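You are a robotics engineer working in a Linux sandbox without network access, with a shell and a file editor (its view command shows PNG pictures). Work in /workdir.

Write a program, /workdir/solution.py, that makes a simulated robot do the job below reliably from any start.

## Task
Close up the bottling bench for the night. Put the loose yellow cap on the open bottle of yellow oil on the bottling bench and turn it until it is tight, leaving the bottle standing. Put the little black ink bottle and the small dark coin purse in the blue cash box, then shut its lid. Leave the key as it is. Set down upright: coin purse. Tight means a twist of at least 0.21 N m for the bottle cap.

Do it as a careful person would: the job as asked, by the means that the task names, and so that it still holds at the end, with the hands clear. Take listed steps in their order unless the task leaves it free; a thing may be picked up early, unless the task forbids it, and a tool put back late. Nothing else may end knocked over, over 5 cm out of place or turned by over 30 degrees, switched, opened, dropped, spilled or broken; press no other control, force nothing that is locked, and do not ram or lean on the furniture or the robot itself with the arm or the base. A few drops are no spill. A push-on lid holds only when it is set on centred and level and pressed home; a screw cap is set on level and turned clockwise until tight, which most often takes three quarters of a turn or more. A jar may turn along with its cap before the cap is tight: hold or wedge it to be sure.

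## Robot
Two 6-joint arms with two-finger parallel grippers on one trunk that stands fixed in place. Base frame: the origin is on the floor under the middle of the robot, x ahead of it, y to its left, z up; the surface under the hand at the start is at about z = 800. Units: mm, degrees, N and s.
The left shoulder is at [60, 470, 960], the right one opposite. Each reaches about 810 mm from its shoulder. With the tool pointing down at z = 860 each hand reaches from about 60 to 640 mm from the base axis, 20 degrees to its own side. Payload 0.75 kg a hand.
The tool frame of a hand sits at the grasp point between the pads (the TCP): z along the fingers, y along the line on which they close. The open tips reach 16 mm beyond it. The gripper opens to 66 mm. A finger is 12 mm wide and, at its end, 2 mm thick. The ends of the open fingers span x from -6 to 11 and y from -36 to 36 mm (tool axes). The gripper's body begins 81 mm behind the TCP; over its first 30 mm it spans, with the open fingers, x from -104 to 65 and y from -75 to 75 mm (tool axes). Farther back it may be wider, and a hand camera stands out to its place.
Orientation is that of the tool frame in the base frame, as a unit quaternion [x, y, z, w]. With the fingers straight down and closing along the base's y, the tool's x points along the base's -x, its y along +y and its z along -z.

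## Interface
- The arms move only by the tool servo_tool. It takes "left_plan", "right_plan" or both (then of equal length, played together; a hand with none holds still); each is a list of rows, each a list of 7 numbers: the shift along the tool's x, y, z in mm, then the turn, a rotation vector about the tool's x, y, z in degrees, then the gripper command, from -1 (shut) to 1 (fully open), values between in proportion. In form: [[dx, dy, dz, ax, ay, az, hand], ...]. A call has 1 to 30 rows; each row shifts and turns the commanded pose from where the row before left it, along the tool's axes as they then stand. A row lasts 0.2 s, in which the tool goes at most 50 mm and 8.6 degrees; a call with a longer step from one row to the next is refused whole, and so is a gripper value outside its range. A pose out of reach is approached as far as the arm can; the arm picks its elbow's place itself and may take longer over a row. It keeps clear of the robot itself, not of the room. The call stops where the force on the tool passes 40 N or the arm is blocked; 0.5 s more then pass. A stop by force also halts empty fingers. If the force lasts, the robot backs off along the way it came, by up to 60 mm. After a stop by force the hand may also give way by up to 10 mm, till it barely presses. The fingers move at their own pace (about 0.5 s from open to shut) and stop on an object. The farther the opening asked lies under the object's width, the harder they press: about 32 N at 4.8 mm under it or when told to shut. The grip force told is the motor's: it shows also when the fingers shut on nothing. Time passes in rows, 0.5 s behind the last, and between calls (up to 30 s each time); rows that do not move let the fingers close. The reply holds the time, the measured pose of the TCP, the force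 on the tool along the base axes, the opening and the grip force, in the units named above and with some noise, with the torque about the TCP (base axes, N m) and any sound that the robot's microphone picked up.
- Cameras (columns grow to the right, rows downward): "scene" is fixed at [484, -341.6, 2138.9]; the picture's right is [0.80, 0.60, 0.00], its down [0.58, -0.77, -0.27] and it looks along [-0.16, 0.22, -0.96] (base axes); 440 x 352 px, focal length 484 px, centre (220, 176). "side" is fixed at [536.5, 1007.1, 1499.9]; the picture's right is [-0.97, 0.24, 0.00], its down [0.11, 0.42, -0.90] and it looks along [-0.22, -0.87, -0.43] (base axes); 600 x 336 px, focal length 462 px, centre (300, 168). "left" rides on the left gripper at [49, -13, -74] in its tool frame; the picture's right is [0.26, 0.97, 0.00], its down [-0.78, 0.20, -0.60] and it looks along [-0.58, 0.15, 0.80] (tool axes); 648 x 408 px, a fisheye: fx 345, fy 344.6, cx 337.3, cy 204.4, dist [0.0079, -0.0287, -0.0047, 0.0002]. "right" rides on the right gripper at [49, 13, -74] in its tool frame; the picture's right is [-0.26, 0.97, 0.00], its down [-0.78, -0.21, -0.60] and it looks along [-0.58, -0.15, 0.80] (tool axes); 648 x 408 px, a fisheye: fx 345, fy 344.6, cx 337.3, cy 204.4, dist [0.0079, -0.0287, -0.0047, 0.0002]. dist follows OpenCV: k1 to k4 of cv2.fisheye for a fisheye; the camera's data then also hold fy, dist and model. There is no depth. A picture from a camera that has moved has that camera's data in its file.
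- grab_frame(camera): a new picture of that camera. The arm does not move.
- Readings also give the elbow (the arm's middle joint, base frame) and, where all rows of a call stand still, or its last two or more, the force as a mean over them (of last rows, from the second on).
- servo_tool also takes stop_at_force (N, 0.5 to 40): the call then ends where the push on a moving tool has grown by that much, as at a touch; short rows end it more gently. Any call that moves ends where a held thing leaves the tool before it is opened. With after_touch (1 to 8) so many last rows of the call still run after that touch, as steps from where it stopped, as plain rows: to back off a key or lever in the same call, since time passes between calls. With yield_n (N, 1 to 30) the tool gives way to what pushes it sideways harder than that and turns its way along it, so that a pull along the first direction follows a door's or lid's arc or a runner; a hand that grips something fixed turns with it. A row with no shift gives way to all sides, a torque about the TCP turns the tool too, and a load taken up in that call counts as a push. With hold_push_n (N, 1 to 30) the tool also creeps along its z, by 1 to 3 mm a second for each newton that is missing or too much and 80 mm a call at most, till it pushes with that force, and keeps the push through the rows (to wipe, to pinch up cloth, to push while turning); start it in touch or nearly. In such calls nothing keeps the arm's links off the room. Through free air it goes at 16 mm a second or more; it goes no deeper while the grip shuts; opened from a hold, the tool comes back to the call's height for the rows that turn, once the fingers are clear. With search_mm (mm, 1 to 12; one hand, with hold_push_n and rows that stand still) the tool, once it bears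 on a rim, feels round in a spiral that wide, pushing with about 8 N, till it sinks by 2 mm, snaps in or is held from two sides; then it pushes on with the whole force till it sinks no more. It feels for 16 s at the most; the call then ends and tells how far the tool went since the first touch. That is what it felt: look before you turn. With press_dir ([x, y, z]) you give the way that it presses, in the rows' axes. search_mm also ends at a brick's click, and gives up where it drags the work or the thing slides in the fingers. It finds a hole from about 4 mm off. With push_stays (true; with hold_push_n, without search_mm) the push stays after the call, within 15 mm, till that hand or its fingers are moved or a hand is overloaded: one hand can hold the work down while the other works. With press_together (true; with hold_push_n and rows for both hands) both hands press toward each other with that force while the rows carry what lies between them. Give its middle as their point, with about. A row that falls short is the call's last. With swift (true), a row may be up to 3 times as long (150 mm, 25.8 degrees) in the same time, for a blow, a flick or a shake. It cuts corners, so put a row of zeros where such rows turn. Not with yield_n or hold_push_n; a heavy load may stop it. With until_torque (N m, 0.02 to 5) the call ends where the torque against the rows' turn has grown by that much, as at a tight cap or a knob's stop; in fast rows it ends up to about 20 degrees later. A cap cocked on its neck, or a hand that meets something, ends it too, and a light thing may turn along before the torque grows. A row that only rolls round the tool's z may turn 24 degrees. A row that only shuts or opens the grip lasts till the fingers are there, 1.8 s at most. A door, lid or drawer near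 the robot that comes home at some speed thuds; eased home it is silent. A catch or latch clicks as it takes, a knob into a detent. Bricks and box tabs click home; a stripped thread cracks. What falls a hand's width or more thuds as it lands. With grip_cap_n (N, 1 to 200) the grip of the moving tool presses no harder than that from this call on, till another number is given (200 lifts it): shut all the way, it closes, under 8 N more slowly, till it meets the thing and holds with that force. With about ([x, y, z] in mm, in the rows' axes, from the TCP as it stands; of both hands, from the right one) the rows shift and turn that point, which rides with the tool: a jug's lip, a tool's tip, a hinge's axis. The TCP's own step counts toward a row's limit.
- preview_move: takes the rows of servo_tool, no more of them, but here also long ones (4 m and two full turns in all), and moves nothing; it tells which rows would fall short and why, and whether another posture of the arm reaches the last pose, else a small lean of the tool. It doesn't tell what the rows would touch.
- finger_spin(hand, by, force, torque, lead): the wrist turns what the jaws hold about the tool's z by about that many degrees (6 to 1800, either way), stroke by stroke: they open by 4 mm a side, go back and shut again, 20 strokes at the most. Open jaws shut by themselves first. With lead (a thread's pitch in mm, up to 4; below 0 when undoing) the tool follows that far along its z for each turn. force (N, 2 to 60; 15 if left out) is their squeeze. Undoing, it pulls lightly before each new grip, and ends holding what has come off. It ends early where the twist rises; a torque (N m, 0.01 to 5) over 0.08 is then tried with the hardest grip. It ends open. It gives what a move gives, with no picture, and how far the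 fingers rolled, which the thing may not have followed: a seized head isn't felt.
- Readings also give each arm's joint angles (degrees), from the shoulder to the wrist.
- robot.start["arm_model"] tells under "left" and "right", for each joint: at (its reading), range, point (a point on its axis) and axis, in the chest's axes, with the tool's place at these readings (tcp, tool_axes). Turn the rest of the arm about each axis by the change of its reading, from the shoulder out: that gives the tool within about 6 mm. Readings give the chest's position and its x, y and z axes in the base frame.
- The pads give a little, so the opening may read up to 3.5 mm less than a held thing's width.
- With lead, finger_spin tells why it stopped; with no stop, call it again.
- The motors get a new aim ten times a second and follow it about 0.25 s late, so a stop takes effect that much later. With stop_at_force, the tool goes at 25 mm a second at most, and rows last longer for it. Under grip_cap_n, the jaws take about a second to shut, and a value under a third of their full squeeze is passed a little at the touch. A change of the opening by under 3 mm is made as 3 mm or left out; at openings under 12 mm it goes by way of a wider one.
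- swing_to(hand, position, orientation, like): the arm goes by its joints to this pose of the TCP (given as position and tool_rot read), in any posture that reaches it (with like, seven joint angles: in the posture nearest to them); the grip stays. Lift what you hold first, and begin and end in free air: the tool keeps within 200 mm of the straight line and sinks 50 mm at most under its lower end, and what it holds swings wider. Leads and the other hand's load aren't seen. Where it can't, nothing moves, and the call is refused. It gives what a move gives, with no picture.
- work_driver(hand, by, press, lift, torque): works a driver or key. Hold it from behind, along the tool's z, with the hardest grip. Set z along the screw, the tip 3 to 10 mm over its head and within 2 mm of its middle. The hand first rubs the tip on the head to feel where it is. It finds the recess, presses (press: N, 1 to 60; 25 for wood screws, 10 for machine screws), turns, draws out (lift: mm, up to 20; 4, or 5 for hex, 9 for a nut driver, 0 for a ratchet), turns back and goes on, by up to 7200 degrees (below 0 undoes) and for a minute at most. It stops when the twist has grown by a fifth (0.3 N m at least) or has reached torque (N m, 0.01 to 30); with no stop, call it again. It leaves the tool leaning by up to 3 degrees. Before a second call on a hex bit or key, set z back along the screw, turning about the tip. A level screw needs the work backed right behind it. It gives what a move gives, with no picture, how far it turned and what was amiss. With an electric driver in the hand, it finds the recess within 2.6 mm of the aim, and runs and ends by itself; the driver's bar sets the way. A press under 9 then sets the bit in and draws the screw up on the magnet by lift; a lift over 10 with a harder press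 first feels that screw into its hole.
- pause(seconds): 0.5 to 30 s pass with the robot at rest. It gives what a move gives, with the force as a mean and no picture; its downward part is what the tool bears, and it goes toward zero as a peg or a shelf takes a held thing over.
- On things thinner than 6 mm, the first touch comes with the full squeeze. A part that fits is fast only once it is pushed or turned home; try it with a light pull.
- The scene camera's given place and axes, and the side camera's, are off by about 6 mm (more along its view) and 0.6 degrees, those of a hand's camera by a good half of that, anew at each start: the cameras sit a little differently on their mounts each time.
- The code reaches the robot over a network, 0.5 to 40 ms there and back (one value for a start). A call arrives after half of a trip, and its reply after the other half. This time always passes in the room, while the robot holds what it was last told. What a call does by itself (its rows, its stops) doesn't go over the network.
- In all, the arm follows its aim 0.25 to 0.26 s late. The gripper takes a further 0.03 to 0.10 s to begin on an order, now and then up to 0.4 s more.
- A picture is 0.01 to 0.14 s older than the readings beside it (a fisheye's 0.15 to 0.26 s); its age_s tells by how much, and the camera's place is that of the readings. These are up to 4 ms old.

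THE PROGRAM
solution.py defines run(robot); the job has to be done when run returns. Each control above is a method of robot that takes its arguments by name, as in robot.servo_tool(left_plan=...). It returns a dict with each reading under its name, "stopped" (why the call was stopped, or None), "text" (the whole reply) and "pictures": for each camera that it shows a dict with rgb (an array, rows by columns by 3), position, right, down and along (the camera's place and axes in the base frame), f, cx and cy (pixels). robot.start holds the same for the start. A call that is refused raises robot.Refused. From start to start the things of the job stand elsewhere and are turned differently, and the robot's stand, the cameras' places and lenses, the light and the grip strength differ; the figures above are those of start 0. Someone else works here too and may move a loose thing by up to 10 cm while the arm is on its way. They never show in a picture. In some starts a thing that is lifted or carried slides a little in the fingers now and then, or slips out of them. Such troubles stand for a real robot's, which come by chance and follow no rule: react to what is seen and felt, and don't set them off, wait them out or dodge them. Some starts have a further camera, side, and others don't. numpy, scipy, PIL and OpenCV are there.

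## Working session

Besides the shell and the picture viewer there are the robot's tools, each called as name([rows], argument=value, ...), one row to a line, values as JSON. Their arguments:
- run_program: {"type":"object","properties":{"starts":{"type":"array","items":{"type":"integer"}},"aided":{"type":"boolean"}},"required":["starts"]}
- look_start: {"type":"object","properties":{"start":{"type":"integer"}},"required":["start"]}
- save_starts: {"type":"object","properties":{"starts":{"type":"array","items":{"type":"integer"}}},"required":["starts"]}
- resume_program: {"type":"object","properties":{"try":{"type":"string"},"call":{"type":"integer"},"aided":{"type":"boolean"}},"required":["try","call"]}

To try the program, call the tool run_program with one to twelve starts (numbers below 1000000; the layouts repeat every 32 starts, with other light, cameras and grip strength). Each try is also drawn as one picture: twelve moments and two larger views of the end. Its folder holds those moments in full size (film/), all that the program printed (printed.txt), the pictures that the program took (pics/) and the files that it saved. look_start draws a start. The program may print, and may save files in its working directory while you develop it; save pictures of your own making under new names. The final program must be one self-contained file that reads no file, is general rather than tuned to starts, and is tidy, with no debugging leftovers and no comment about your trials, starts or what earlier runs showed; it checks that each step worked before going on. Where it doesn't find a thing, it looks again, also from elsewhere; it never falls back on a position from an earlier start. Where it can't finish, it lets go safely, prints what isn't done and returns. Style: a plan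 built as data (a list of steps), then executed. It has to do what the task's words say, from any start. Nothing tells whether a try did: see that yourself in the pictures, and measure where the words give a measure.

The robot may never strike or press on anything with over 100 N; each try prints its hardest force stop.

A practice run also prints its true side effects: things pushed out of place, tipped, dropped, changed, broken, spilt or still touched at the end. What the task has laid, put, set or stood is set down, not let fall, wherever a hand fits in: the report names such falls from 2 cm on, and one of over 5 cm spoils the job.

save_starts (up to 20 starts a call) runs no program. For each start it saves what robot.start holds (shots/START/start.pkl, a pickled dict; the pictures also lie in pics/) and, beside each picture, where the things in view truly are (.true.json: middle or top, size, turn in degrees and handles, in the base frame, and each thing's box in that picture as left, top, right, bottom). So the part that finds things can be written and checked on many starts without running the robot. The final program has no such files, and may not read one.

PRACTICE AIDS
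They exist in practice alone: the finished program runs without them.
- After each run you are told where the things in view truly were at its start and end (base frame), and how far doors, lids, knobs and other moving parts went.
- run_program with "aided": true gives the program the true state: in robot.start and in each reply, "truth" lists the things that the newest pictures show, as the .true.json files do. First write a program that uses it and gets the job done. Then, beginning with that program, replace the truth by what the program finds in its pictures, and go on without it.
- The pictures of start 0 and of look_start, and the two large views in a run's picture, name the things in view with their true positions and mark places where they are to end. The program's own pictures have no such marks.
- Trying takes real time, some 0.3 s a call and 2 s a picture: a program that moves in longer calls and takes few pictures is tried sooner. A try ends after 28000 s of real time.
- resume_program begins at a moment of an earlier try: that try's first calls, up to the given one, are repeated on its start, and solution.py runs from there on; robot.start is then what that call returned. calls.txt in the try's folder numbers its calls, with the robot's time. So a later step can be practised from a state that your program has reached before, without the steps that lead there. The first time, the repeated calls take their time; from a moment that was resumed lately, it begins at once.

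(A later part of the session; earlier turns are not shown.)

```bash
cd /workdir; ls; ls parts runs | head -80; wc -l parts/*.py; cat runs/017_*/log.txt | head -120
```

```text
colors.py
dev.py
fitfinger.py
fitk.py
lst.py
mkres.py
mont.py
o1.txt
o14.txt
o15.txt
o2.txt
old
parts
pics
runs
shots
showlog.py
solution.py
start0
t1.py
t10.py
t11.py
t2.py
t3.py
t4.py
t5.py
t6.py
t7.py
t8.py
t9.py
tcal.py
tdims.py
tk.py
tmask.py
tshape.py
v
vis0.py
vis1.py
parts:
base0.py
dbg.py
exp1.py
exp2.py
exp3.py
exp4.py
exp5.py
exp6.py
exp7.py
expc.py
p0_head.py
p1_kin.py
p2_view.py
p3_map.py
p4_outline.py
p4a.py
p5_arm.py
p5x.py
p6_job.py
res.py

runs:
003_start0
004_start14
004_start15
004_start3
005_start14
006_start14
007_start14
008_start14
009_start14
010_start14
011_start14
012_start14
013_start14
014_start0
014_start11
014_start16
014_start2
014_start23
014_start29
014_start30
014_start5
014_start6
014_start8
015_start14
016_start14
017_start0
017_start14
   56 parts/base0.py
   54 parts/dbg.py
   20 parts/exp1.py
   38 parts/exp2.py
   22 parts/exp3.py
   13 parts/exp4.py
   12 parts/exp5.py
   25 parts/exp6.py
    2 parts/exp7.py
   32 parts/expc.py
  101 parts/p0_head.py
   86 parts/p1_kin.py
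  145 parts/p2_view.py
  176 parts/p3_map.py
  335 parts/p4_outline.py
   93 parts/p4a.py
  217 parts/p5_arm.py
   39 parts/p5x.py
  339 parts/p6_job.py
    2 parts/res.py
 1807 total
oil[343 -203 912 -93 0] coin purse[278 117 832 -82 0] ink[450 230 824 -90 0] lid[76.0] key[90.0] cash box[411 20 829 -90 0] cap[370 -300 807 -90 0]
1 r move_to/sweep [ 251.9 -502.9 1156.8] lag [ 2 -3 -3] J6 -11 F [10  0  8] Tz -0.07 w 66.0 
2 l move_to/sweep [ 251.8  502.8 1158. ] lag [ 2  3 -2] J6 -10 F [11  0 12] Tz 0.04 w 66.0 
4 r round/grip [ 251.8 -502.9 1156.8] lag [ 2 -3 -3] J6 -11 F [9 0 7] Tz -0.06 w 66.0 
5 r move_to/sweep [ 265.5 -433.1 1150.7] lag [-4 -3  1] J6 9 F [-6 -1 -2] Tz 0.04 w 66.0 
7 r move_to/sweep [ 347.2 -303.  1110.8] lag [-3 -3  1] J6 70 F [-12  -8  -8] Tz 0.02 w 66.0 
9 r move_to/sweep [ 468.5 -320.5 1109.6] lag [-1 -1  0] J6 20 F [-19  -7 -12] Tz -0.04 w 66.0 
11 r move_to/sweep [ 423.1 -399.6 1101. ] lag [ 3  0 -9] J6 -59 F [17  4  9] Tz 0.02 w 66.0 
13 r move_to/sweep [ 352.3 -299.2 1104.7] lag [ 3  1 -5] J6 -40 F [14  7  7] Tz 0.04 w 66.0 
15 r move_to/sweep [ 329.  -223.2 1131.3] lag [-1 -3  1] J6 32 F [-6 -9 -7] Tz 0.01 w 66.0 
17 r move_to/sweep [ 259.6 -162.8 1131.7] lag [ 0 -3  2] J6 72 F [ -8 -12 -12] Tz 0.03 w 66.0 
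19 r move_to/sweep [ 256.8 -287.9 1137.5] lag [ 2  2 -3] J6 8 F [8 9 8] Tz -0.01 w 66.0 
21 r move_to/sweep [ 252.  -501.5 1157.7] lag [ 2 -2 -2] J6 -10 F [10  0  8] Tz -0.01 w 66.0 
  cal True (np.int64(2000), np.float64(0.9456264775413712)) [-0.2   0.11  0.04  1.2  -0.14  1.3  -0.12  0.03 -0.07  0.89  0.1   1.86 -0.89 -1.91 -0.01  0.17  0.37]
22 l round/grip [ 251.7  502.8 1158. ] lag [ 2  3 -2] J6 -10 F [11  2 11] Tz 0.05 w 66.0 
23 l move_to/sweep [ 266.3  432.6 1152. ] lag [-4  3  2] J6 9 F [-4  2  0] Tz -0.08 w 66.0 
25 l move_to/sweep [ 345.5  303.4 1110.9] lag [-4  3  1] J6 70 F [-12   7  -9] Tz -0.03 w 66.0 
27 l move_to/sweep [ 466.5  322.1 1111.5] lag [-3  2  1] J6 20 F [-22   6 -15] Tz 0.08 w 66.0 
29 l move_to/sweep [ 422.6  399.9 1102.3] lag [ 3  0 -8] J6 -59 F [18 -4  8] Tz 0.03 w 66.0 
31 l move_to/sweep [ 353.   299.7 1104.8] lag [ 3  0 -5] J6 -40 F [16 -8 10] Tz -0.06 w 66.0 
33 l move_to/sweep [ 328.6  223.4 1132.1] lag [-1  3  2] J6 32 F [-11  11 -13] Tz 0.0 w 66.0 
35 l move_to/sweep [ 258.7  162.2 1133.3] lag [-1  2  3] J6 72 F [ -7  12 -11] Tz -0.05 w 66.0 
37 l move_to/sweep [ 255.8  288.2 1138. ] lag [ 1 -2 -2] J6 8 F [ 10 -11   9] Tz 0.04 w 66.0 
39 l move_to/sweep [ 253.4  502.6 1155.9] lag [ 4  3 -4] J6 -10 F [10  0  7] Tz 0.03 w 66.0 
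  cal True (np.int64(4411), np.float64(0.9610021786492374)) [ 0.93  0.08 -0.06 -2.84 -0.49 -0.36  0.02  0.08 -0.94 -0.92  0.12 -2.74  1.48 -2.83 -0.25  0.18  0.29]
  search capped bottle [ 370.   -298.75  587.  ] 0 0 0.0 0.5
  search cash box [410.48  21.02 800.  ] -90 0 75.53 0.7
  search oil bottle [ 344.69 -202.15  796.  ] 0 0 151.82 0.63
  search bottle cap [ 556.54 -320.57  799.5 ] 0 0 0.0 0.05
  search bottle cap [ 556.65 -320.66  814.5 ] 0 180 0.0 0.05
  search bottle cap [ 527.13 -329.61  815.6 ] 101 90 0.0 0.06
Traceback (most recent call last):
  File "solution.py", line 1451, in run
    try: _run(robot)
         ~~~~^^^^^^^
  File "solution.py", line 1401, in run
    j=Job(robot); j.survey(); j.seat_cap(); j.tighten_cap(); j.swing_lid(102); j.stow(Ink); j.stow(Purse); j.shut_lid(); j.scene()
                  ~~~~~~~~^^
  File "solution.py", line 1300, in survey
    raise Failed(f"the {kind.name} is not to be seen")
<run_path>.Failed: the bottle cap is not to be seen

cpu 39.4
oil[378 -183 912 -94 0] coin purse[307 230 832 -96 0] ink[500 230 824 -90 0] lid[76.0] key[90.0] cash box[416 21 829 172 0] cap[420 -300 807 -90 0]
1 r move_to/sweep [ 251.3 -503.  1157.2] lag [ 2 -3 -3] J6 -10 F [10  0 11] Tz -0.08 w 66.0 
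2 l move_to/sweep [ 252.4  503.3 1156.5] lag [ 3  3 -3] J6 -11 F [10  1  9] Tz 0.06 w 66.0 
4 r round/grip [ 251.3 -503.  1157.2] lag [ 2 -3 -3] J6 -10 F [ 8 -1 10] Tz -0.06 w 66.0 
5 r move_to/sweep [ 267.2 -433.6 1151.3] lag [-3 -3  1] J6 9 F [-1 -1  3] Tz -0.01 w 66.0 
7 r move_to/sweep [ 345.7 -303.1 1111.6] lag [-4 -3  2] J6 70 F [-10  -6  -8] Tz 0.0 w 66.0 
9 r move_to/sweep [ 467.1 -320.8 1109.6] lag [-3 -1  0] J6 20 F [-18  -6 -12] Tz -0.04 w 66.0 
11 r move_to/sweep [ 423.2 -399.9 1102.1] lag [ 3  0 -8] J6 -59 F [16  4  8] Tz -0.09 w 66.0 
13 r move_to/sweep [ 354.1 -300.5 1105.7] lag [ 4  0 -4] J6 -40 F [13  6  8] Tz 0.03 w 66.0 
15 r move_to/sweep [ 329.7 -224.  1131.8] lag [ 0 -4  2] J6 32 F [-10 -10 -11] Tz 0.01 w 66.0 
17 r move_to/sweep [ 259.6 -162.4 1132.8] lag [ 0 -2  3] J6 71 F [ -6 -12 -11] Tz 0.02 w 66.0 
19 r move_to/sweep [ 256.7 -288.8 1138.5] lag [ 2  1 -1] J6 8 F [8 8 9] Tz -0.06 w 66.0 
21 r move_to/sweep [ 252.4 -503.4 1157.4] lag [ 3 -3 -3] J6 -11 F [8 0 7] Tz -0.09 w 66.0 
  cal True (np.int64(2284), np.float64(0.943801652892562)) [-0.12  0.45 -0.77  1.74  1.36 -1.66 -0.1  -0.19  0.44  0.91 -0.15  1.17 -0.77 -1.27  0.35 -0.4  -0.45]
22 l round/grip [ 252.3  503.3 1156.5] lag [ 2  3 -3] J6 -11 F [10  0  8] Tz 0.05 w 66.0 
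23 l move_to/sweep [ 266.5  433.7 1150.9] lag [-3  4  1] J6 9 F [-5  2 -3] Tz -0.06 w 66.0 
25 l move_to/sweep [ 346.3  302.9 1111.1] lag [-4  3  1] J6 70 F [-10   8  -8] Tz -0.03 w 66.0 
27 l move_to/sweep [ 468.7  321.3 1110.9] lag [-1  1  1] J6 20 F [-19   6 -12] Tz 0.02 w 66.0 
29 l move_to/sweep [ 423.5  399.3 1101.2] lag [ 4 -1 -9] J6 -59 F [18 -4  8] Tz 0.01 w 66.0 
31 l move_to/sweep [ 352.9  299.4 1105.1] lag [ 3 -1 -5] J6 -40 F [15 -7  9] Tz -0.05 w 66.0 
33 l move_to/sweep [ 328.6  222.9 1131.1] lag [-1  3  1] J6 32 F [-10  10 -13] Tz -0.04 w 66.0 
35 l move_to/sweep [ 260.4  162.2 1132.3] lag [1 2 2] J6 72 F [-3  4 -3] Tz -0.02 w 66.0 
37 l move_to/sweep [ 256.5  288.2 1138.4] lag [ 2 -2 -2] J6 8 F [ 8 -9  9] Tz 0.09 w 66.0 
39 l move_to/sweep [ 252.7  501.4 1156.5] lag [ 3  1 -3] J6 -10 F [ 9  0 10] Tz 0.06 w 66.0 
  cal True (np.int64(4483), np.float64(0.9538297872340425)) [-1.58 -0.06 -0.06  4.19  0.31  0.43  0.   -0.19 -2.2   4.53  0.1   0.42  0.82  3.43  0.18 -0.23 -0.07]
  search capped bottle [ 420.65 -299.3   587.  ] 0 0 0.0 0.43
  search cash box [415.1   23.28 800.  ] 173 0 75.73 0.74
  search oil bottle [ 378.24 -183.12  796.  ] 0 0 154.91 0.54
  search bottle cap [ 607.5  -319.97  799.5 ] 0 0 0.0 0.07
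  search bottle cap [ 607.61 -320.08  814.5 ] 0 180 0.0 0.07
  search bottle cap [ 579.77 -331.88  815.6 ] 116 90 0.0 0.06
Traceback (most recent call last):
  File "solution.py", line 1451, in run
    try: _run(robot)
         ~~~~^^^^^^^
  File "solution.py", line 1401, in run
    j=Job(robot); j.survey(); j.seat_cap(); j.tighten_cap(); j.swing_lid(102); j.stow(Ink); j.stow(Purse); j.shut_lid(); j.scene()
                  ~~~~~~~~^^
  File "solution.py", line 1300, in survey
    raise Failed(f"the {kind.name} is not to be seen")
<run_path>.Failed: the bottle cap is not to be seen

cpu 39.72
```

```bash
cd /workdir; cat parts/p0_head.py parts/p1_kin.py parts/p2_view.py parts/p3_map.py
```

```text
"""Close up the bottling bench: cap the oil bottle, stow the ink and the purse, shut the cash box.

Units are mm, degrees, N and N m, in the robot's base frame. The arms' readings are a few mm and
degrees off, so each arm first calibrates itself on the bench's wood grain. Things are then found by
fitting their outlines, moves are checked against a model of the bench, and every step is verified.
"""
import copy
import functools
import itertools
from collections import namedtuple

import cv2
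import numpy as np
from scipy.optimize import differential_evolution
from scipy.spatial.transform import Rotation

BENCH_Z = 800.0
UP = np.array([0.0, 0.0, 1.0])


class Failed(Exception):
    """A step did not work; the message says what was seen or felt."""


# ---------------------------------------------------------------- geometry

def rot(vector):
    """Rotation matrix of a rotation vector."""
    return cv2.Rodrigues(np.radians(np.asarray(vector, float)))[0]


def rotvec(matrix):
    return Rotation.from_matrix(matrix).as_rotvec(degrees=True)


def norm(vectors):
    return np.linalg.norm(vectors, axis=-1)


def wrap(angle, period=360.0):
    return (angle + period / 2) % period - period / 2


def bearing(vector):
    return np.degrees(np.arctan2(vector[1], vector[0]))


def towards(angle):
    """Level unit vector with this bearing."""
    return np.array([np.cos(np.radians(angle)), np.sin(np.radians(angle)), 0.0])


def tilt(matrix):
    """Angle between a frame's z and the vertical."""
    return np.degrees(np.arccos(np.clip(matrix[2, 2], -1, 1)))


def lattice(xs, ys, zs):
    return np.stack(np.meshgrid(xs, ys, zs, indexing="ij"), -1).reshape(-1, 3).astype(float)


def blur(image, sigma):
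    return cv2.GaussianBlur(image, (0, 0), sigma)


class Pose(namedtuple("Pose", "place axes")):
    """A frame: its origin, and its axes as columns."""

    def __matmul__(self, inner):
        return Pose(self.outward(inner.place), self.axes @ inner.axes)

    def inverse(self):
        return Pose(-self.place @ self.axes, self.axes.T)

    def outward(self, points):
        return self.place + np.asarray(points, float) @ self.axes.T

    def inward(self, points):
        return (points - self.place) @ self.axes

    def shifted(self, by):
        return Pose(self.place + by, self.axes)

    def turned(self, vector, pivot):
        return Pose(pivot + rot(vector) @ (self.place - pivot), rot(vector) @ self.axes)

    def toward(self, other, share):
        return Pose(self.place + share * (other.place - self.place),
                    self.axes @ rot(share * rotvec(self.axes.T @ other.axes)))


def standing(x, y, z=BENCH_Z, yaw=0.0):
    return Pose(np.array([x, y, z], float), rot(UP * yaw))


def hand_pose(point, yaw, lean=0.0, anchor=(0, 0, 0)):
    """The tool with its anchor at this point, fingers down, camera facing yaw; lean tips the fingers that way."""
    axes = rot(UP * yaw) @ np.diag([-1.0, 1.0, -1.0]) @ rot([0, -lean, 0])
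    return Pose(point - axes @ np.array(anchor, float), axes)


# ---------------------------------------------------------------- kinematics

class Chain:
    """One arm's kinematics, and the errors that part its readings from the truth."""

    JOINTS = [0, 1, 3, 4, 5, 6]
    # Errors: six joint offsets, sag of shoulder and elbow, shift of the base, shift and turn of the camera.
    OFFSET, SAG, BASE, MOUNT = slice(0, 6), slice(6, 8), slice(8, 11), slice(11, 17)
    SPREAD = np.array([1.5, 1.0, 1.5, 4.0, 3.0, 3.0, 0.5, 0.7, 3.0, 3.0, 3.0, 3.0, 3.0, 3.0, 0.4, 0.4, 0.4])

    def __init__(self, start, side):
        model = start["arm_model"][side]
        chest, axes = np.array(start["chest position"]), np.array(start["chest axes"])
        self.limits = np.array(model["range"])[self.JOINTS]
        self.points = chest + np.array(model["point"])[self.JOINTS] @ axes
        self.axes = np.array(model["axis"])[self.JOINTS] @ axes
        self.tcp = chest + np.array(model["tcp"]) @ axes
        self.tool = rot(rotvec((np.array(model["tool_axes"]) @ axes).T))
        self.tcp, self.tool, self.axes, self.points = self.forward(-np.array(model["at"])[self.JOINTS])
        self.shoulder = self.points[1]
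        upper, fore = self.points[2] - self.points[1], self.points[4] - self.points[2]
        self.lengths = norm(upper), norm(fore), norm(self.tcp - self.points[4])
        self.pitches = np.arctan2(upper[0], upper[2]), np.arctan2(fore[0], fore[2])
        self.signs = np.sign(self.axes[range(6), [2, 1, 1, 2, 1, 2]])
        self.error = np.zeros(len(self.SPREAD))

    def forward(self, joints):
        """Tool position and axes, and each joint's axis and point."""
        turn, shift, axes, points = np.eye(3), np.zeros(3), [], []
        for axis, point, angle in zip(self.axes, self.points, joints):
            axes.append(turn @ axis)
            points.append(turn @ point + shift)
            step = rot(axes[-1] * angle)
            turn, shift = step @ turn, step @ (shift - points[-1]) + points[-1]
        return turn @ self.tcp + shift, turn @ self.tool, np.array(axes), np.array(points)

    def inverse(self, position, axes):
        """Elbow-up joint angles, and the reach left over (negative if out of reach)."""
        upper, fore, hand = self.lengths
        wrist = position - hand * axes[:, 2] - self.shoulder
        spare = upper + fore - norm(wrist)
        span = np.clip(norm(wrist), 50.0, upper + fore - 0.01)
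        heading, pitch = np.arctan2(wrist[1], wrist[0]), np.arctan2(norm(wrist[:2]), wrist[2])
        rise = pitch - np.arccos((upper ** 2 + span ** 2 - fore ** 2) / (2 * upper * span))
        fall = pitch + np.arccos((fore ** 2 + span ** 2 - upper ** 2) / (2 * fore * span))
        forearm = rot([0, 0, np.degrees(heading)]) @ rot([0, np.degrees(fall - self.pitches[1]), 0])
        rest = forearm.T @ axes @ self.tool.T
        joints = [heading, rise - self.pitches[0], fall - self.pitches[1] - rise + self.pitches[0],
                  np.arctan2(rest[1, 2], rest[0, 2]), np.arccos(np.clip(rest[2, 2], -1, 1)),
                  np.arctan2(rest[2, 1], -rest[2, 0])]
        return np.degrees(joints) * self.signs, spare

    def loads(self, joints):
        """Measures of the arm's own weight about the shoulder and the elbow."""
        points = self.forward(joints)[3]
        out = norm(points[:, :2] - self.shoulder[:2]) / 1000
        out[2] *= np.sign((points[2] - self.shoulder)[:2] @ (points[4] - self.shoulder)[:2])
        weights = np.array([1.0, 1.0, 1.0, 1.5])
        return np.array([weights @ out[2:], weights @ (out[2:] - out[2])])

    def offsets(self, joints):
        offsets = self.error[self.OFFSET].copy()
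        offsets[1:3] += self.error[self.SAG] * self.loads(joints)
        return offsets

    def true_tool(self, joints):
        """Where the tool is when the motors read these angles."""
        position, axes = self.forward(joints + self.offsets(joints))[:2]
        return Pose(position + self.error[self.BASE], axes)

    def motor_angles(self, position, axes):
        """What the motors read when the tool truly is at this pose."""
        joints = self.inverse(position - self.error[self.BASE], axes)[0]
        return joints - self.offsets(joints)

    def camera(self, view):
        """Modelled place and axes of the hand's camera, and their derivative by the errors."""
        position, tool, axes, points = self.forward(view.joints + self.offsets(view.joints))
        mount = self.error[self.MOUNT]
        place = position + tool @ (view.mount[0] + mount[:3])
        by_joint = np.vstack([np.radians(np.cross(axes, place - points)).T, axes.T])
        slope = np.hstack([by_joint, by_joint[:, 1:3] * self.loads(view.joints), np.eye(6, 3),
                           np.kron(np.eye(2), tool)])
        return place + self.error[self.BASE], tool @ rot(mount[3:]) @ view.mount[1], slope


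# ---------------------------------------------------------------- pictures

# One finger in the tool frame, y counted from its pad: the three edges that the camera sees against
# the room, and two convex parts that hold all of it.
FINGER_EDGES = [((8.45, 4.2, 14.3), (13.8, 15.1, -11.7), 10), ((0.6, 0.0, 16.3), (6.0, 0.0, 16.3), 5),
                ((-14.45, 3.6, -19.7), (-2.1, 0.15, 14.3), 10)]
FINGER_PARTS = [np.vstack([lattice([-2, 8.5], [-0.3, 4], [16.6]), lattice([-21, 19], [3, 25], [-36])]),
                np.vstack([lattice([-17, 17], [2, 22], [-24]), lattice([-24, 24], [2, 36], [-42, -66])])]


class View:
    """A picture with its camera, and its colours relative to the bench's wood."""

    def __init__(self, picture):
        self.place = np.array(picture["position"], float)
        self.axes = rot(rotvec(np.column_stack([picture["right"], picture["down"], picture["along"]])))
        self.focal = np.array([picture["f"], picture.get("fy", picture["f"])])
        self.centre = np.array([picture["cx"], picture["cy"]])
        self.fisheye = np.r_[1.0, picture["dist"]] if picture.get("model") == "fisheye" else None
        self.rgb = np.asarray(picture["rgb"], np.float32)
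        self.free = np.ones(self.rgb.shape[:2], np.uint8)
        self.chain = self.joints = self.mount = self.opening = None
        self.texture = self.covered = self.flattened_at = None

        level = np.log(blur(self.rgb, 0.7) + 6)
        tones = np.dstack([level[..., 0] - level[..., 1], level[..., 2] - level[..., 1], level[..., 1]])
        woody = (abs(tones[..., 0] - 0.16) < 0.19) & (abs(tones[..., 1] + 0.31) < 0.19) & (tones[..., 2] > 4.4)
        wood = np.median(tones[woody], axis=0) if woody.mean() > 0.02 else np.float32([0.1, -0.26, 5.2])
        self.red, self.blue, self.bright = np.moveaxis(tones - wood, 2, 0)
        self.cold = level[..., 2] - level[..., 0]

    def ride_on(self, chain, read, opening):
        """Note the hand that carries the camera, from its pose as read."""
        self.chain, self.joints, self.opening = chain, chain.inverse(*read)[0], opening
        self.mount = read.inverse() @ Pose(self.place, self.axes)
        self.follow_hand()

    def follow_hand(self):
        """Put the camera where the arm's model has it, and mask the fingers."""
        self.place, self.axes, _ = self.chain.camera(self)
        self.free, tool = np.ones_like(self.free), self.chain.true_tool(self.joints)
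        self.free = self.without([tool.outward((part + [0, self.opening / 2, 0]) * [1, side, 1])
                                  for part in FINGER_PARTS for side in (-1, 1)]).free

    def project(self, points):
        seen = (points - self.place) @ self.axes
        if self.fisheye is None:
            return seen[..., :2] / np.maximum(seen[..., 2:], 1.0) * self.focal + self.centre
        radius = np.hypot(seen[..., 0], seen[..., 1]) + 1e-9
        angle = np.minimum(np.arctan2(radius, seen[..., 2]), 1.45)
        bent = angle * np.polyval(self.fisheye[::-1], angle * angle)
        return seen[..., :2] * (bent / radius)[..., None] * self.focal + self.centre

    def hull(self, points):
        """Indices, in order, of the points that outline a convex body."""
        rays = points - self.place
        ahead = rays.mean(0) / norm(rays.mean(0))
        right = np.cross(self.axes[:, 1], ahead)
        flat = rays @ np.column_stack([right, np.cross(ahead, right)]) / np.maximum(rays @ ahead, 1.0)[:, None]
        return cv2.convexHull(np.float32(flat * 1000), returnPoints=False).ravel()

    def polygon(self, points):
        """Outline of a convex body, in pixels."""
        corners = points[self.hull(points)]
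        dense = np.linspace(corners, np.roll(corners, -1, axis=0), 8, endpoint=False, axis=1)
        return np.float32(np.clip(self.project(dense.reshape(-1, 3)), -4000, 4000))

    def silhouette(self, parts):
        mask = np.zeros_like(self.free)
        for part in parts:
            cv2.fillPoly(mask, [np.int32(self.polygon(part) * 16)], 1, shift=4)
        return mask

    def without(self, parts):
        """A copy that leaves out the pixels behind these convex parts, with a margin."""
        view = copy.copy(self)
        margin = np.ones((5, 5) if self.chain is None else (9, 9), np.uint8)
        view.free = self.free * (1 - cv2.dilate(self.silhouette(parts), margin))
        return view

    def is_free(self, pixels):
        return cv2.remap(self.free, np.float32(pixels)[None], None, cv2.INTER_NEAREST)[0] > 0

    def sample(self, image, points):
        """An image's values at rows of points in the room."""
        return cv2.remap(np.float32(image), np.float32(self.project(points)), None, cv2.INTER_LINEAR)


def find_edges(image, pixels, normals, reach):
    """Along each normal, the offset and size of the image's steepest rise."""
    steps = np.arange(-reach - 1.5, reach + 1.6, 0.5)
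    spots = np.float32(pixels[:, None] + normals[:, None] * steps[:, None])
    values = cv2.remap(image, spots, None, cv2.INTER_LINEAR, borderMode=cv2.BORDER_REPLICATE)
    rise = cv2.GaussianBlur(values[:, 4:] - values[:, :-4], (5, 1), 1)
    best = rise[:, 1:-1].argmax(1) + 1
    before, peak, after = (rise[np.arange(len(best)), best + k] for k in (-1, 0, 1))
    fine = np.clip((before - after) / np.minimum(2 * (before - 2 * peak + after), -1e-9), -1, 1)
    return steps[2:-2][best] + 0.5 * fine, peak


def edge_normals(view, points, tangents):
    """Pixels of outline points, and the outline's outward normals there."""
    pixels = view.project(points)
    along = view.project(points + 0.1 * tangents / norm(tangents)[:, None]) - pixels
    return pixels, along[:, ::-1] * [1, -1] / (norm(along)[:, None] + 1e-12)


def robust_fit(misfit, values, spread, scale, rounds=3):
    """Gauss-Newton on a misfit in pixels, with outliers played down and the values held near zero."""
    for _ in range(rounds):
        errors = misfit(values)
        slope = np.array([misfit(values + step) - errors for step in np.eye(len(values)) * 0.01]).T / 0.01
        weights = 1 / (1 + (errors / scale) ** 2) ** 2 / (0.25 + 0.1 * scale ** 2)
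        certainty = slope.T @ (slope * weights[:, None])
        values = values - np.linalg.solve(certainty + np.diag(spread ** -2.0),
                                          slope.T @ (errors * weights) + values / spread ** 2)
    return values, certainty


def fit_mount(views):
    """Shift and turn of a hand's camera on its mount, from the open fingers' edges, with their certainty."""
    view = views[0]
    saved = view.place, view.axes
    image = np.mean([each.rgb.max(2) for each in views], axis=0, dtype=np.float32)
    points, tangents = [], []
    for (first, last, count), side in itertools.product(FINGER_EDGES, (-1, 1)):
        points += list((np.linspace(first, last, count) + [0, view.opening / 2, 0]) * [1, side, 1])
        tangents += [np.subtract(last, first) * [side, 1, side]] * count
    points, tangents = np.array(points), np.array(tangents)

    def seen_with(mount):
        view.place, view.axes = view.mount[0] + mount[:3], rot(mount[3:]) @ view.mount[1]
        return view.project(points)

    mount = np.zeros(6)
    for reach in (30, 20, 10, 5, 3):
        seen_with(mount)
        pixels, normals = edge_normals(view, points, tangents)
        found = pixels + normals * find_edges(image, pixels, normals, reach)[0][:, None]
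        mount, certainty = robust_fit(lambda guess: ((seen_with(guess) - found) * normals).sum(1), mount,
                                      Chain.SPREAD[Chain.MOUNT], reach / 2)
    view.place, view.axes = saved
    return mount, np.linalg.inv(np.linalg.inv(certainty + 1e-4 * np.eye(6)) + np.diag([0.15] * 3 + [0.01] * 3))


# ---------------------------------------------------------------- self-calibration

Link = namedtuple("Link", "first second rays_first rays_second weights")


class BenchMap:
    """Ties pictures together by the bench's wood, and solves for the cameras and the arms' errors."""

    CELL = 1.5
    VIEW_SPREAD = np.array([0.6, 0.6, 0.6, 0.1, 0.1, 0.1])
    SCENE_SPREAD = np.array([5.0, 5.0, 9.0, 0.45, 0.45, 0.45])

    def __init__(self, scene, chains):
        xs, ys = np.arange(200, 950, self.CELL), np.arange(-750, 750, self.CELL)
        self.grid = np.float32(np.dstack([*np.meshgrid(xs, ys, indexing="ij"), np.full((len(xs), len(ys)), BENCH_Z)]))
        self.scene, self.scene_given = scene, (scene.place, scene.axes)
        self.chains, self.mounts = chains, {}
        self.views, self.links = [scene], []
        self.flatten(scene)

    def wood(self, view):
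        mask = ((abs(view.red) < 0.13) & (abs(view.blue + 0.12) < 0.3) & (view.blue + 3 * view.red > -0.2)
                & (view.bright > -0.85))
        mask = cv2.morphologyEx(np.uint8(mask), cv2.MORPH_CLOSE, np.ones((5, 5), np.uint8))
        return cv2.morphologyEx(mask, cv2.MORPH_OPEN, np.ones((7, 7), np.uint8)) * view.free

    def pixels(self, view):
        """Where each cell of the bench lies in a picture."""
        coarse = cv2.resize(self.grid, None, fx=0.5, fy=0.5, interpolation=cv2.INTER_AREA)
        return cv2.resize(np.float32(view.project(coarse)), self.grid.shape[1::-1], interpolation=cv2.INTER_LINEAR)

    def flatten(self, view):
        """Draw the fine pattern of the wood from above, with the long grain toned down."""
        pixels, height = self.pixels(view), view.place[2] - BENCH_Z
        rim = np.ones((5, 5) if view.chain is None else (9, 9), np.uint8)
        mask = cv2.remap(cv2.erode(self.wood(view), rim, borderValue=0), pixels, None, cv2.INTER_NEAREST)
        mask = np.float32(mask * (norm(self.grid[..., :2] - np.float32(view.place[:2])) < 1.7 * height))
        grey = blur(np.log(view.rgb @ np.float32([0.25, 0.35, 0.4]) + 8), 0.35 * self.CELL * view.focal[0] / height)
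        grey = cv2.remap(grey, pixels, None, cv2.INTER_LINEAR)

        def smooth(image, across, along):
            both = cv2.GaussianBlur(np.dstack([image * mask, mask]), (0, 0), sigmaX=along, sigmaY=across)
            return both[..., 0] / (both[..., 1] + 1e-4)

        fine = np.tanh((smooth(grey, 0.9, 1.3) - smooth(grey, 3.5, 3.5)) / 0.05)
        view.texture = np.tanh(3 * (fine - 0.75 * smooth(fine, 0.1, 7.0))) * mask
        view.covered, view.flattened_at = mask, (view.place, view.axes)

    def match(self, first, second, reach, half):
        """Patches of wood that both pictures show, each weighted by how sharply it matches."""
        span = int(np.ceil(reach / self.CELL))
        edge, found = half + span, []
        shared = cv2.blur(first.covered * second.covered, (2 * half + 1, 2 * half + 1))
        for i, j in itertools.product(*(range(edge, size - edge, 20) for size in shared.shape)):
            if shared[i, j] < 0.5:
                continue
            inner = np.s_[i - half:i + half + 1, j - half:j + half + 1]
            patch, window = first.texture[inner], second.texture[i - edge:i + edge + 1, j - edge:j + edge + 1]
            energy = np.maximum(cv2.matchTemplate(window ** 2, first.covered[inner], cv2.TM_CCORR), 0)
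            score = cv2.matchTemplate(window, patch, cv2.TM_CCORR) / np.sqrt((energy + 1) * ((patch ** 2).sum() + 1))
            k, m = np.unravel_index(score.argmax(), score.shape)
            if score[k, m] < 0.4 or not (0 < k < 2 * span and 0 < m < 2 * span):
                continue
            top = np.float64(score[k - 1:k + 2, m - 1:m + 2])
            cross = (top[0, 2] + top[2, 0] - top[0, 0] - top[2, 2]) / 4
            bend = np.array([[2 * top[1, 1] - top[0, 1] - top[2, 1], cross],
                             [cross, 2 * top[1, 1] - top[1, 0] - top[1, 2]]])
            sharpness, directions = np.linalg.eigh(bend)
            if sharpness[0] < 0.004:
                continue
            fine = np.linalg.solve(bend, [top[2, 1] - top[0, 1], top[1, 2] - top[1, 0]]) / 2
            shift = np.r_[(np.array([k, m]) - span + np.clip(fine, -1, 1)) * self.CELL, 0]
            found.append(((self.grid[i, j] - first.flattened_at[0]) @ first.flattened_at[1],
                          (self.grid[i, j] + shift - second.flattened_at[0]) @ second.flattened_at[1],
                          (directions * np.sqrt(sharpness / 0.2)).T / (0.25 + 0.8 * (1 - top[1, 1]))))
        return [Link(first, second, *map(np.array, zip(*found)))] if len(found) >= 4 else []

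    @staticmethod
    def misfit(link):
        """Weighted gaps on the bench between a link's matched rays, and their derivative by the two poses."""
        spots, slopes = [], []
        for view, rays, sign in ((link.first, link.rays_first, 1), (link.second, link.rays_second, -1)):
            rays = rays @ view.axes.T
            rays = rays * (BENCH_Z - view.place[2]) / rays[:, 2:]
            by_shift = np.concatenate([np.tile(np.eye(2), (len(rays), 1, 1)), -rays[:, :2, None] / rays[:, 2:, None]], 2)
            spots.append((view.place + rays)[:, :2])
            slopes += [sign * by_shift, sign * np.radians(np.cross(rays[:, None], by_shift))]
        gaps, slope = spots[0] - spots[1], np.concatenate(slopes, 2)
        # Gaps count relative to the cameras' height, or shrinking the whole map would pass for a better fit.
        slope[:, :, [2, 8]] -= gaps[..., None] / (link.first.place[2] + link.second.place[2] - 2 * BENCH_Z)
        return (link.weights @ gaps[..., None])[..., 0], link.weights @ slope

    def adjust(self, views, chains, links, scales):
        """Move these views and arms' errors to fit the links; outliers are cut ever finer by the scales."""
        sizes = [6] * len(views) + [len(Chain.SPREAD)] * len(chains)
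        slots = dict(zip(views + chains, np.split(np.arange(sum(sizes)), np.cumsum(sizes))))
        for scale in scales:
            normal, pull = np.zeros((sum(sizes), sum(sizes))), np.zeros(sum(sizes))

            def add(errors, *blocks):
                blocks = [(slots[owner], slope) for owner, slope in blocks if owner in slots]
                index, slope = np.concatenate([b[0] for b in blocks]), np.hstack([b[1] for b in blocks])
                normal[np.ix_(index, index)] += slope.T @ slope
                pull[index] += slope.T @ errors

            for chain in chains:
                add(chain.error / Chain.SPREAD, (chain, np.diag(1 / Chain.SPREAD)))
                if chain in self.mounts:
                    mount, certainty = self.mounts[chain]
                    root = np.linalg.cholesky(certainty).T
                    add(root @ (chain.error[Chain.MOUNT] - mount), (chain, root @ np.eye(len(chain.error))[Chain.MOUNT]))
            for view in views:
                if view.chain is None:
                    (place, axes), slope, spread = self.scene_given, np.eye(6), self.SCENE_SPREAD
                else:
                    (place, axes, slope), spread = view.chain.camera(view), self.VIEW_SPREAD
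                add(np.r_[view.place - place, rotvec(view.axes @ axes.T)] / spread,
                    (view, np.diag(1 / spread)), (view.chain, -slope / spread[:, None]))
            for link in links:
                gaps, slope = self.misfit(link)
                trust = 1 / (1 + (gaps ** 2).sum(1) / scale ** 2)
                slope = (slope * trust[:, None, None]).reshape(-1, 12)
                add((gaps * trust[:, None]).ravel(), (link.first, slope[:, :6]), (link.second, slope[:, 6:]))
            step = -np.linalg.solve(normal, pull)
            for view in views:
                view.place, view.axes = view.place + step[slots[view][:3]], rot(step[slots[view][3:]]) @ view.axes
            for chain in chains:
                chain.error = chain.error + step[slots[chain]]

    def eye(self, chain):
        """Where an arm's camera sits in its tool frame."""
        return next(view for view in self.views if view.chain is chain).mount[0] + chain.error[Chain.MOUNT][:3]

    def neighbours(self, view, count):
        others = [other for other in self.views if other is not view]
        return sorted(others, key=lambda other: -(other.covered[::4, ::4] * view.covered[::4, ::4]).sum())[:count]

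    def agreement(self, links):
        """How many of the links' patches agree with the poses, and what share of all that is."""
        good = np.concatenate([norm(self.misfit(link)[0]) < 2.5 for link in links] + [[False]])
        return good.sum(), good.mean()

    def calibrate(self, views):
        """Take in one arm's pictures from a round over the bench; tells whether they agree."""
        chain, earlier = views[0].chain, self.links
        self.mounts[chain] = fit_mount(views)
        chain.error[Chain.MOUNT] = self.mounts[chain][0]
        for view in views:
            view.follow_hand()
        self.views += views
        for reach, half, scales in ((54, 26, (60, 40, 25, 15, 10, 6, 4)), (18, 20, (20, 12, 8, 5, 3, 2)),
                                    (6, 16, (5, 3, 2, 1.5)), (4.5, 16, (2, 1.5, 1.5))):
            for view in [self.scene] + views:
                self.flatten(view)
            pairs = {frozenset((view, other)): (view, other)
                     for view in views for other in self.neighbours(view, 3) + [self.scene]}
            links = [link for pair in pairs.values() for link in self.match(*pair, reach, half)]
            self.links = earlier + links
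            self.adjust(self.views, self.chains, self.links, scales)
        count, share = self.agreement(links)
        return count > 150 and share > 0.6 and (abs(chain.error) < 5 * Chain.SPREAD).all()

    def learn(self, view):
        """Tie one more picture to the wood, and refine its arm's errors with it."""
        self.flatten(view)
        links = [link for other in self.neighbours(view, 3) for link in self.match(view, other, 7.5, 16)]
        modelled = view.place, view.axes
        self.adjust([view], [], links, (8, 4, 2, 1.5))
        count, share = self.agreement(links)
        if count < 20 or share < 0.5:
            view.place, view.axes = modelled
        elif len(self.views) < 40:
            self.views, self.links = self.views + [view], self.links + links
            self.adjust(self.views, self.chains, self.links, (1.5, 1.5))
```

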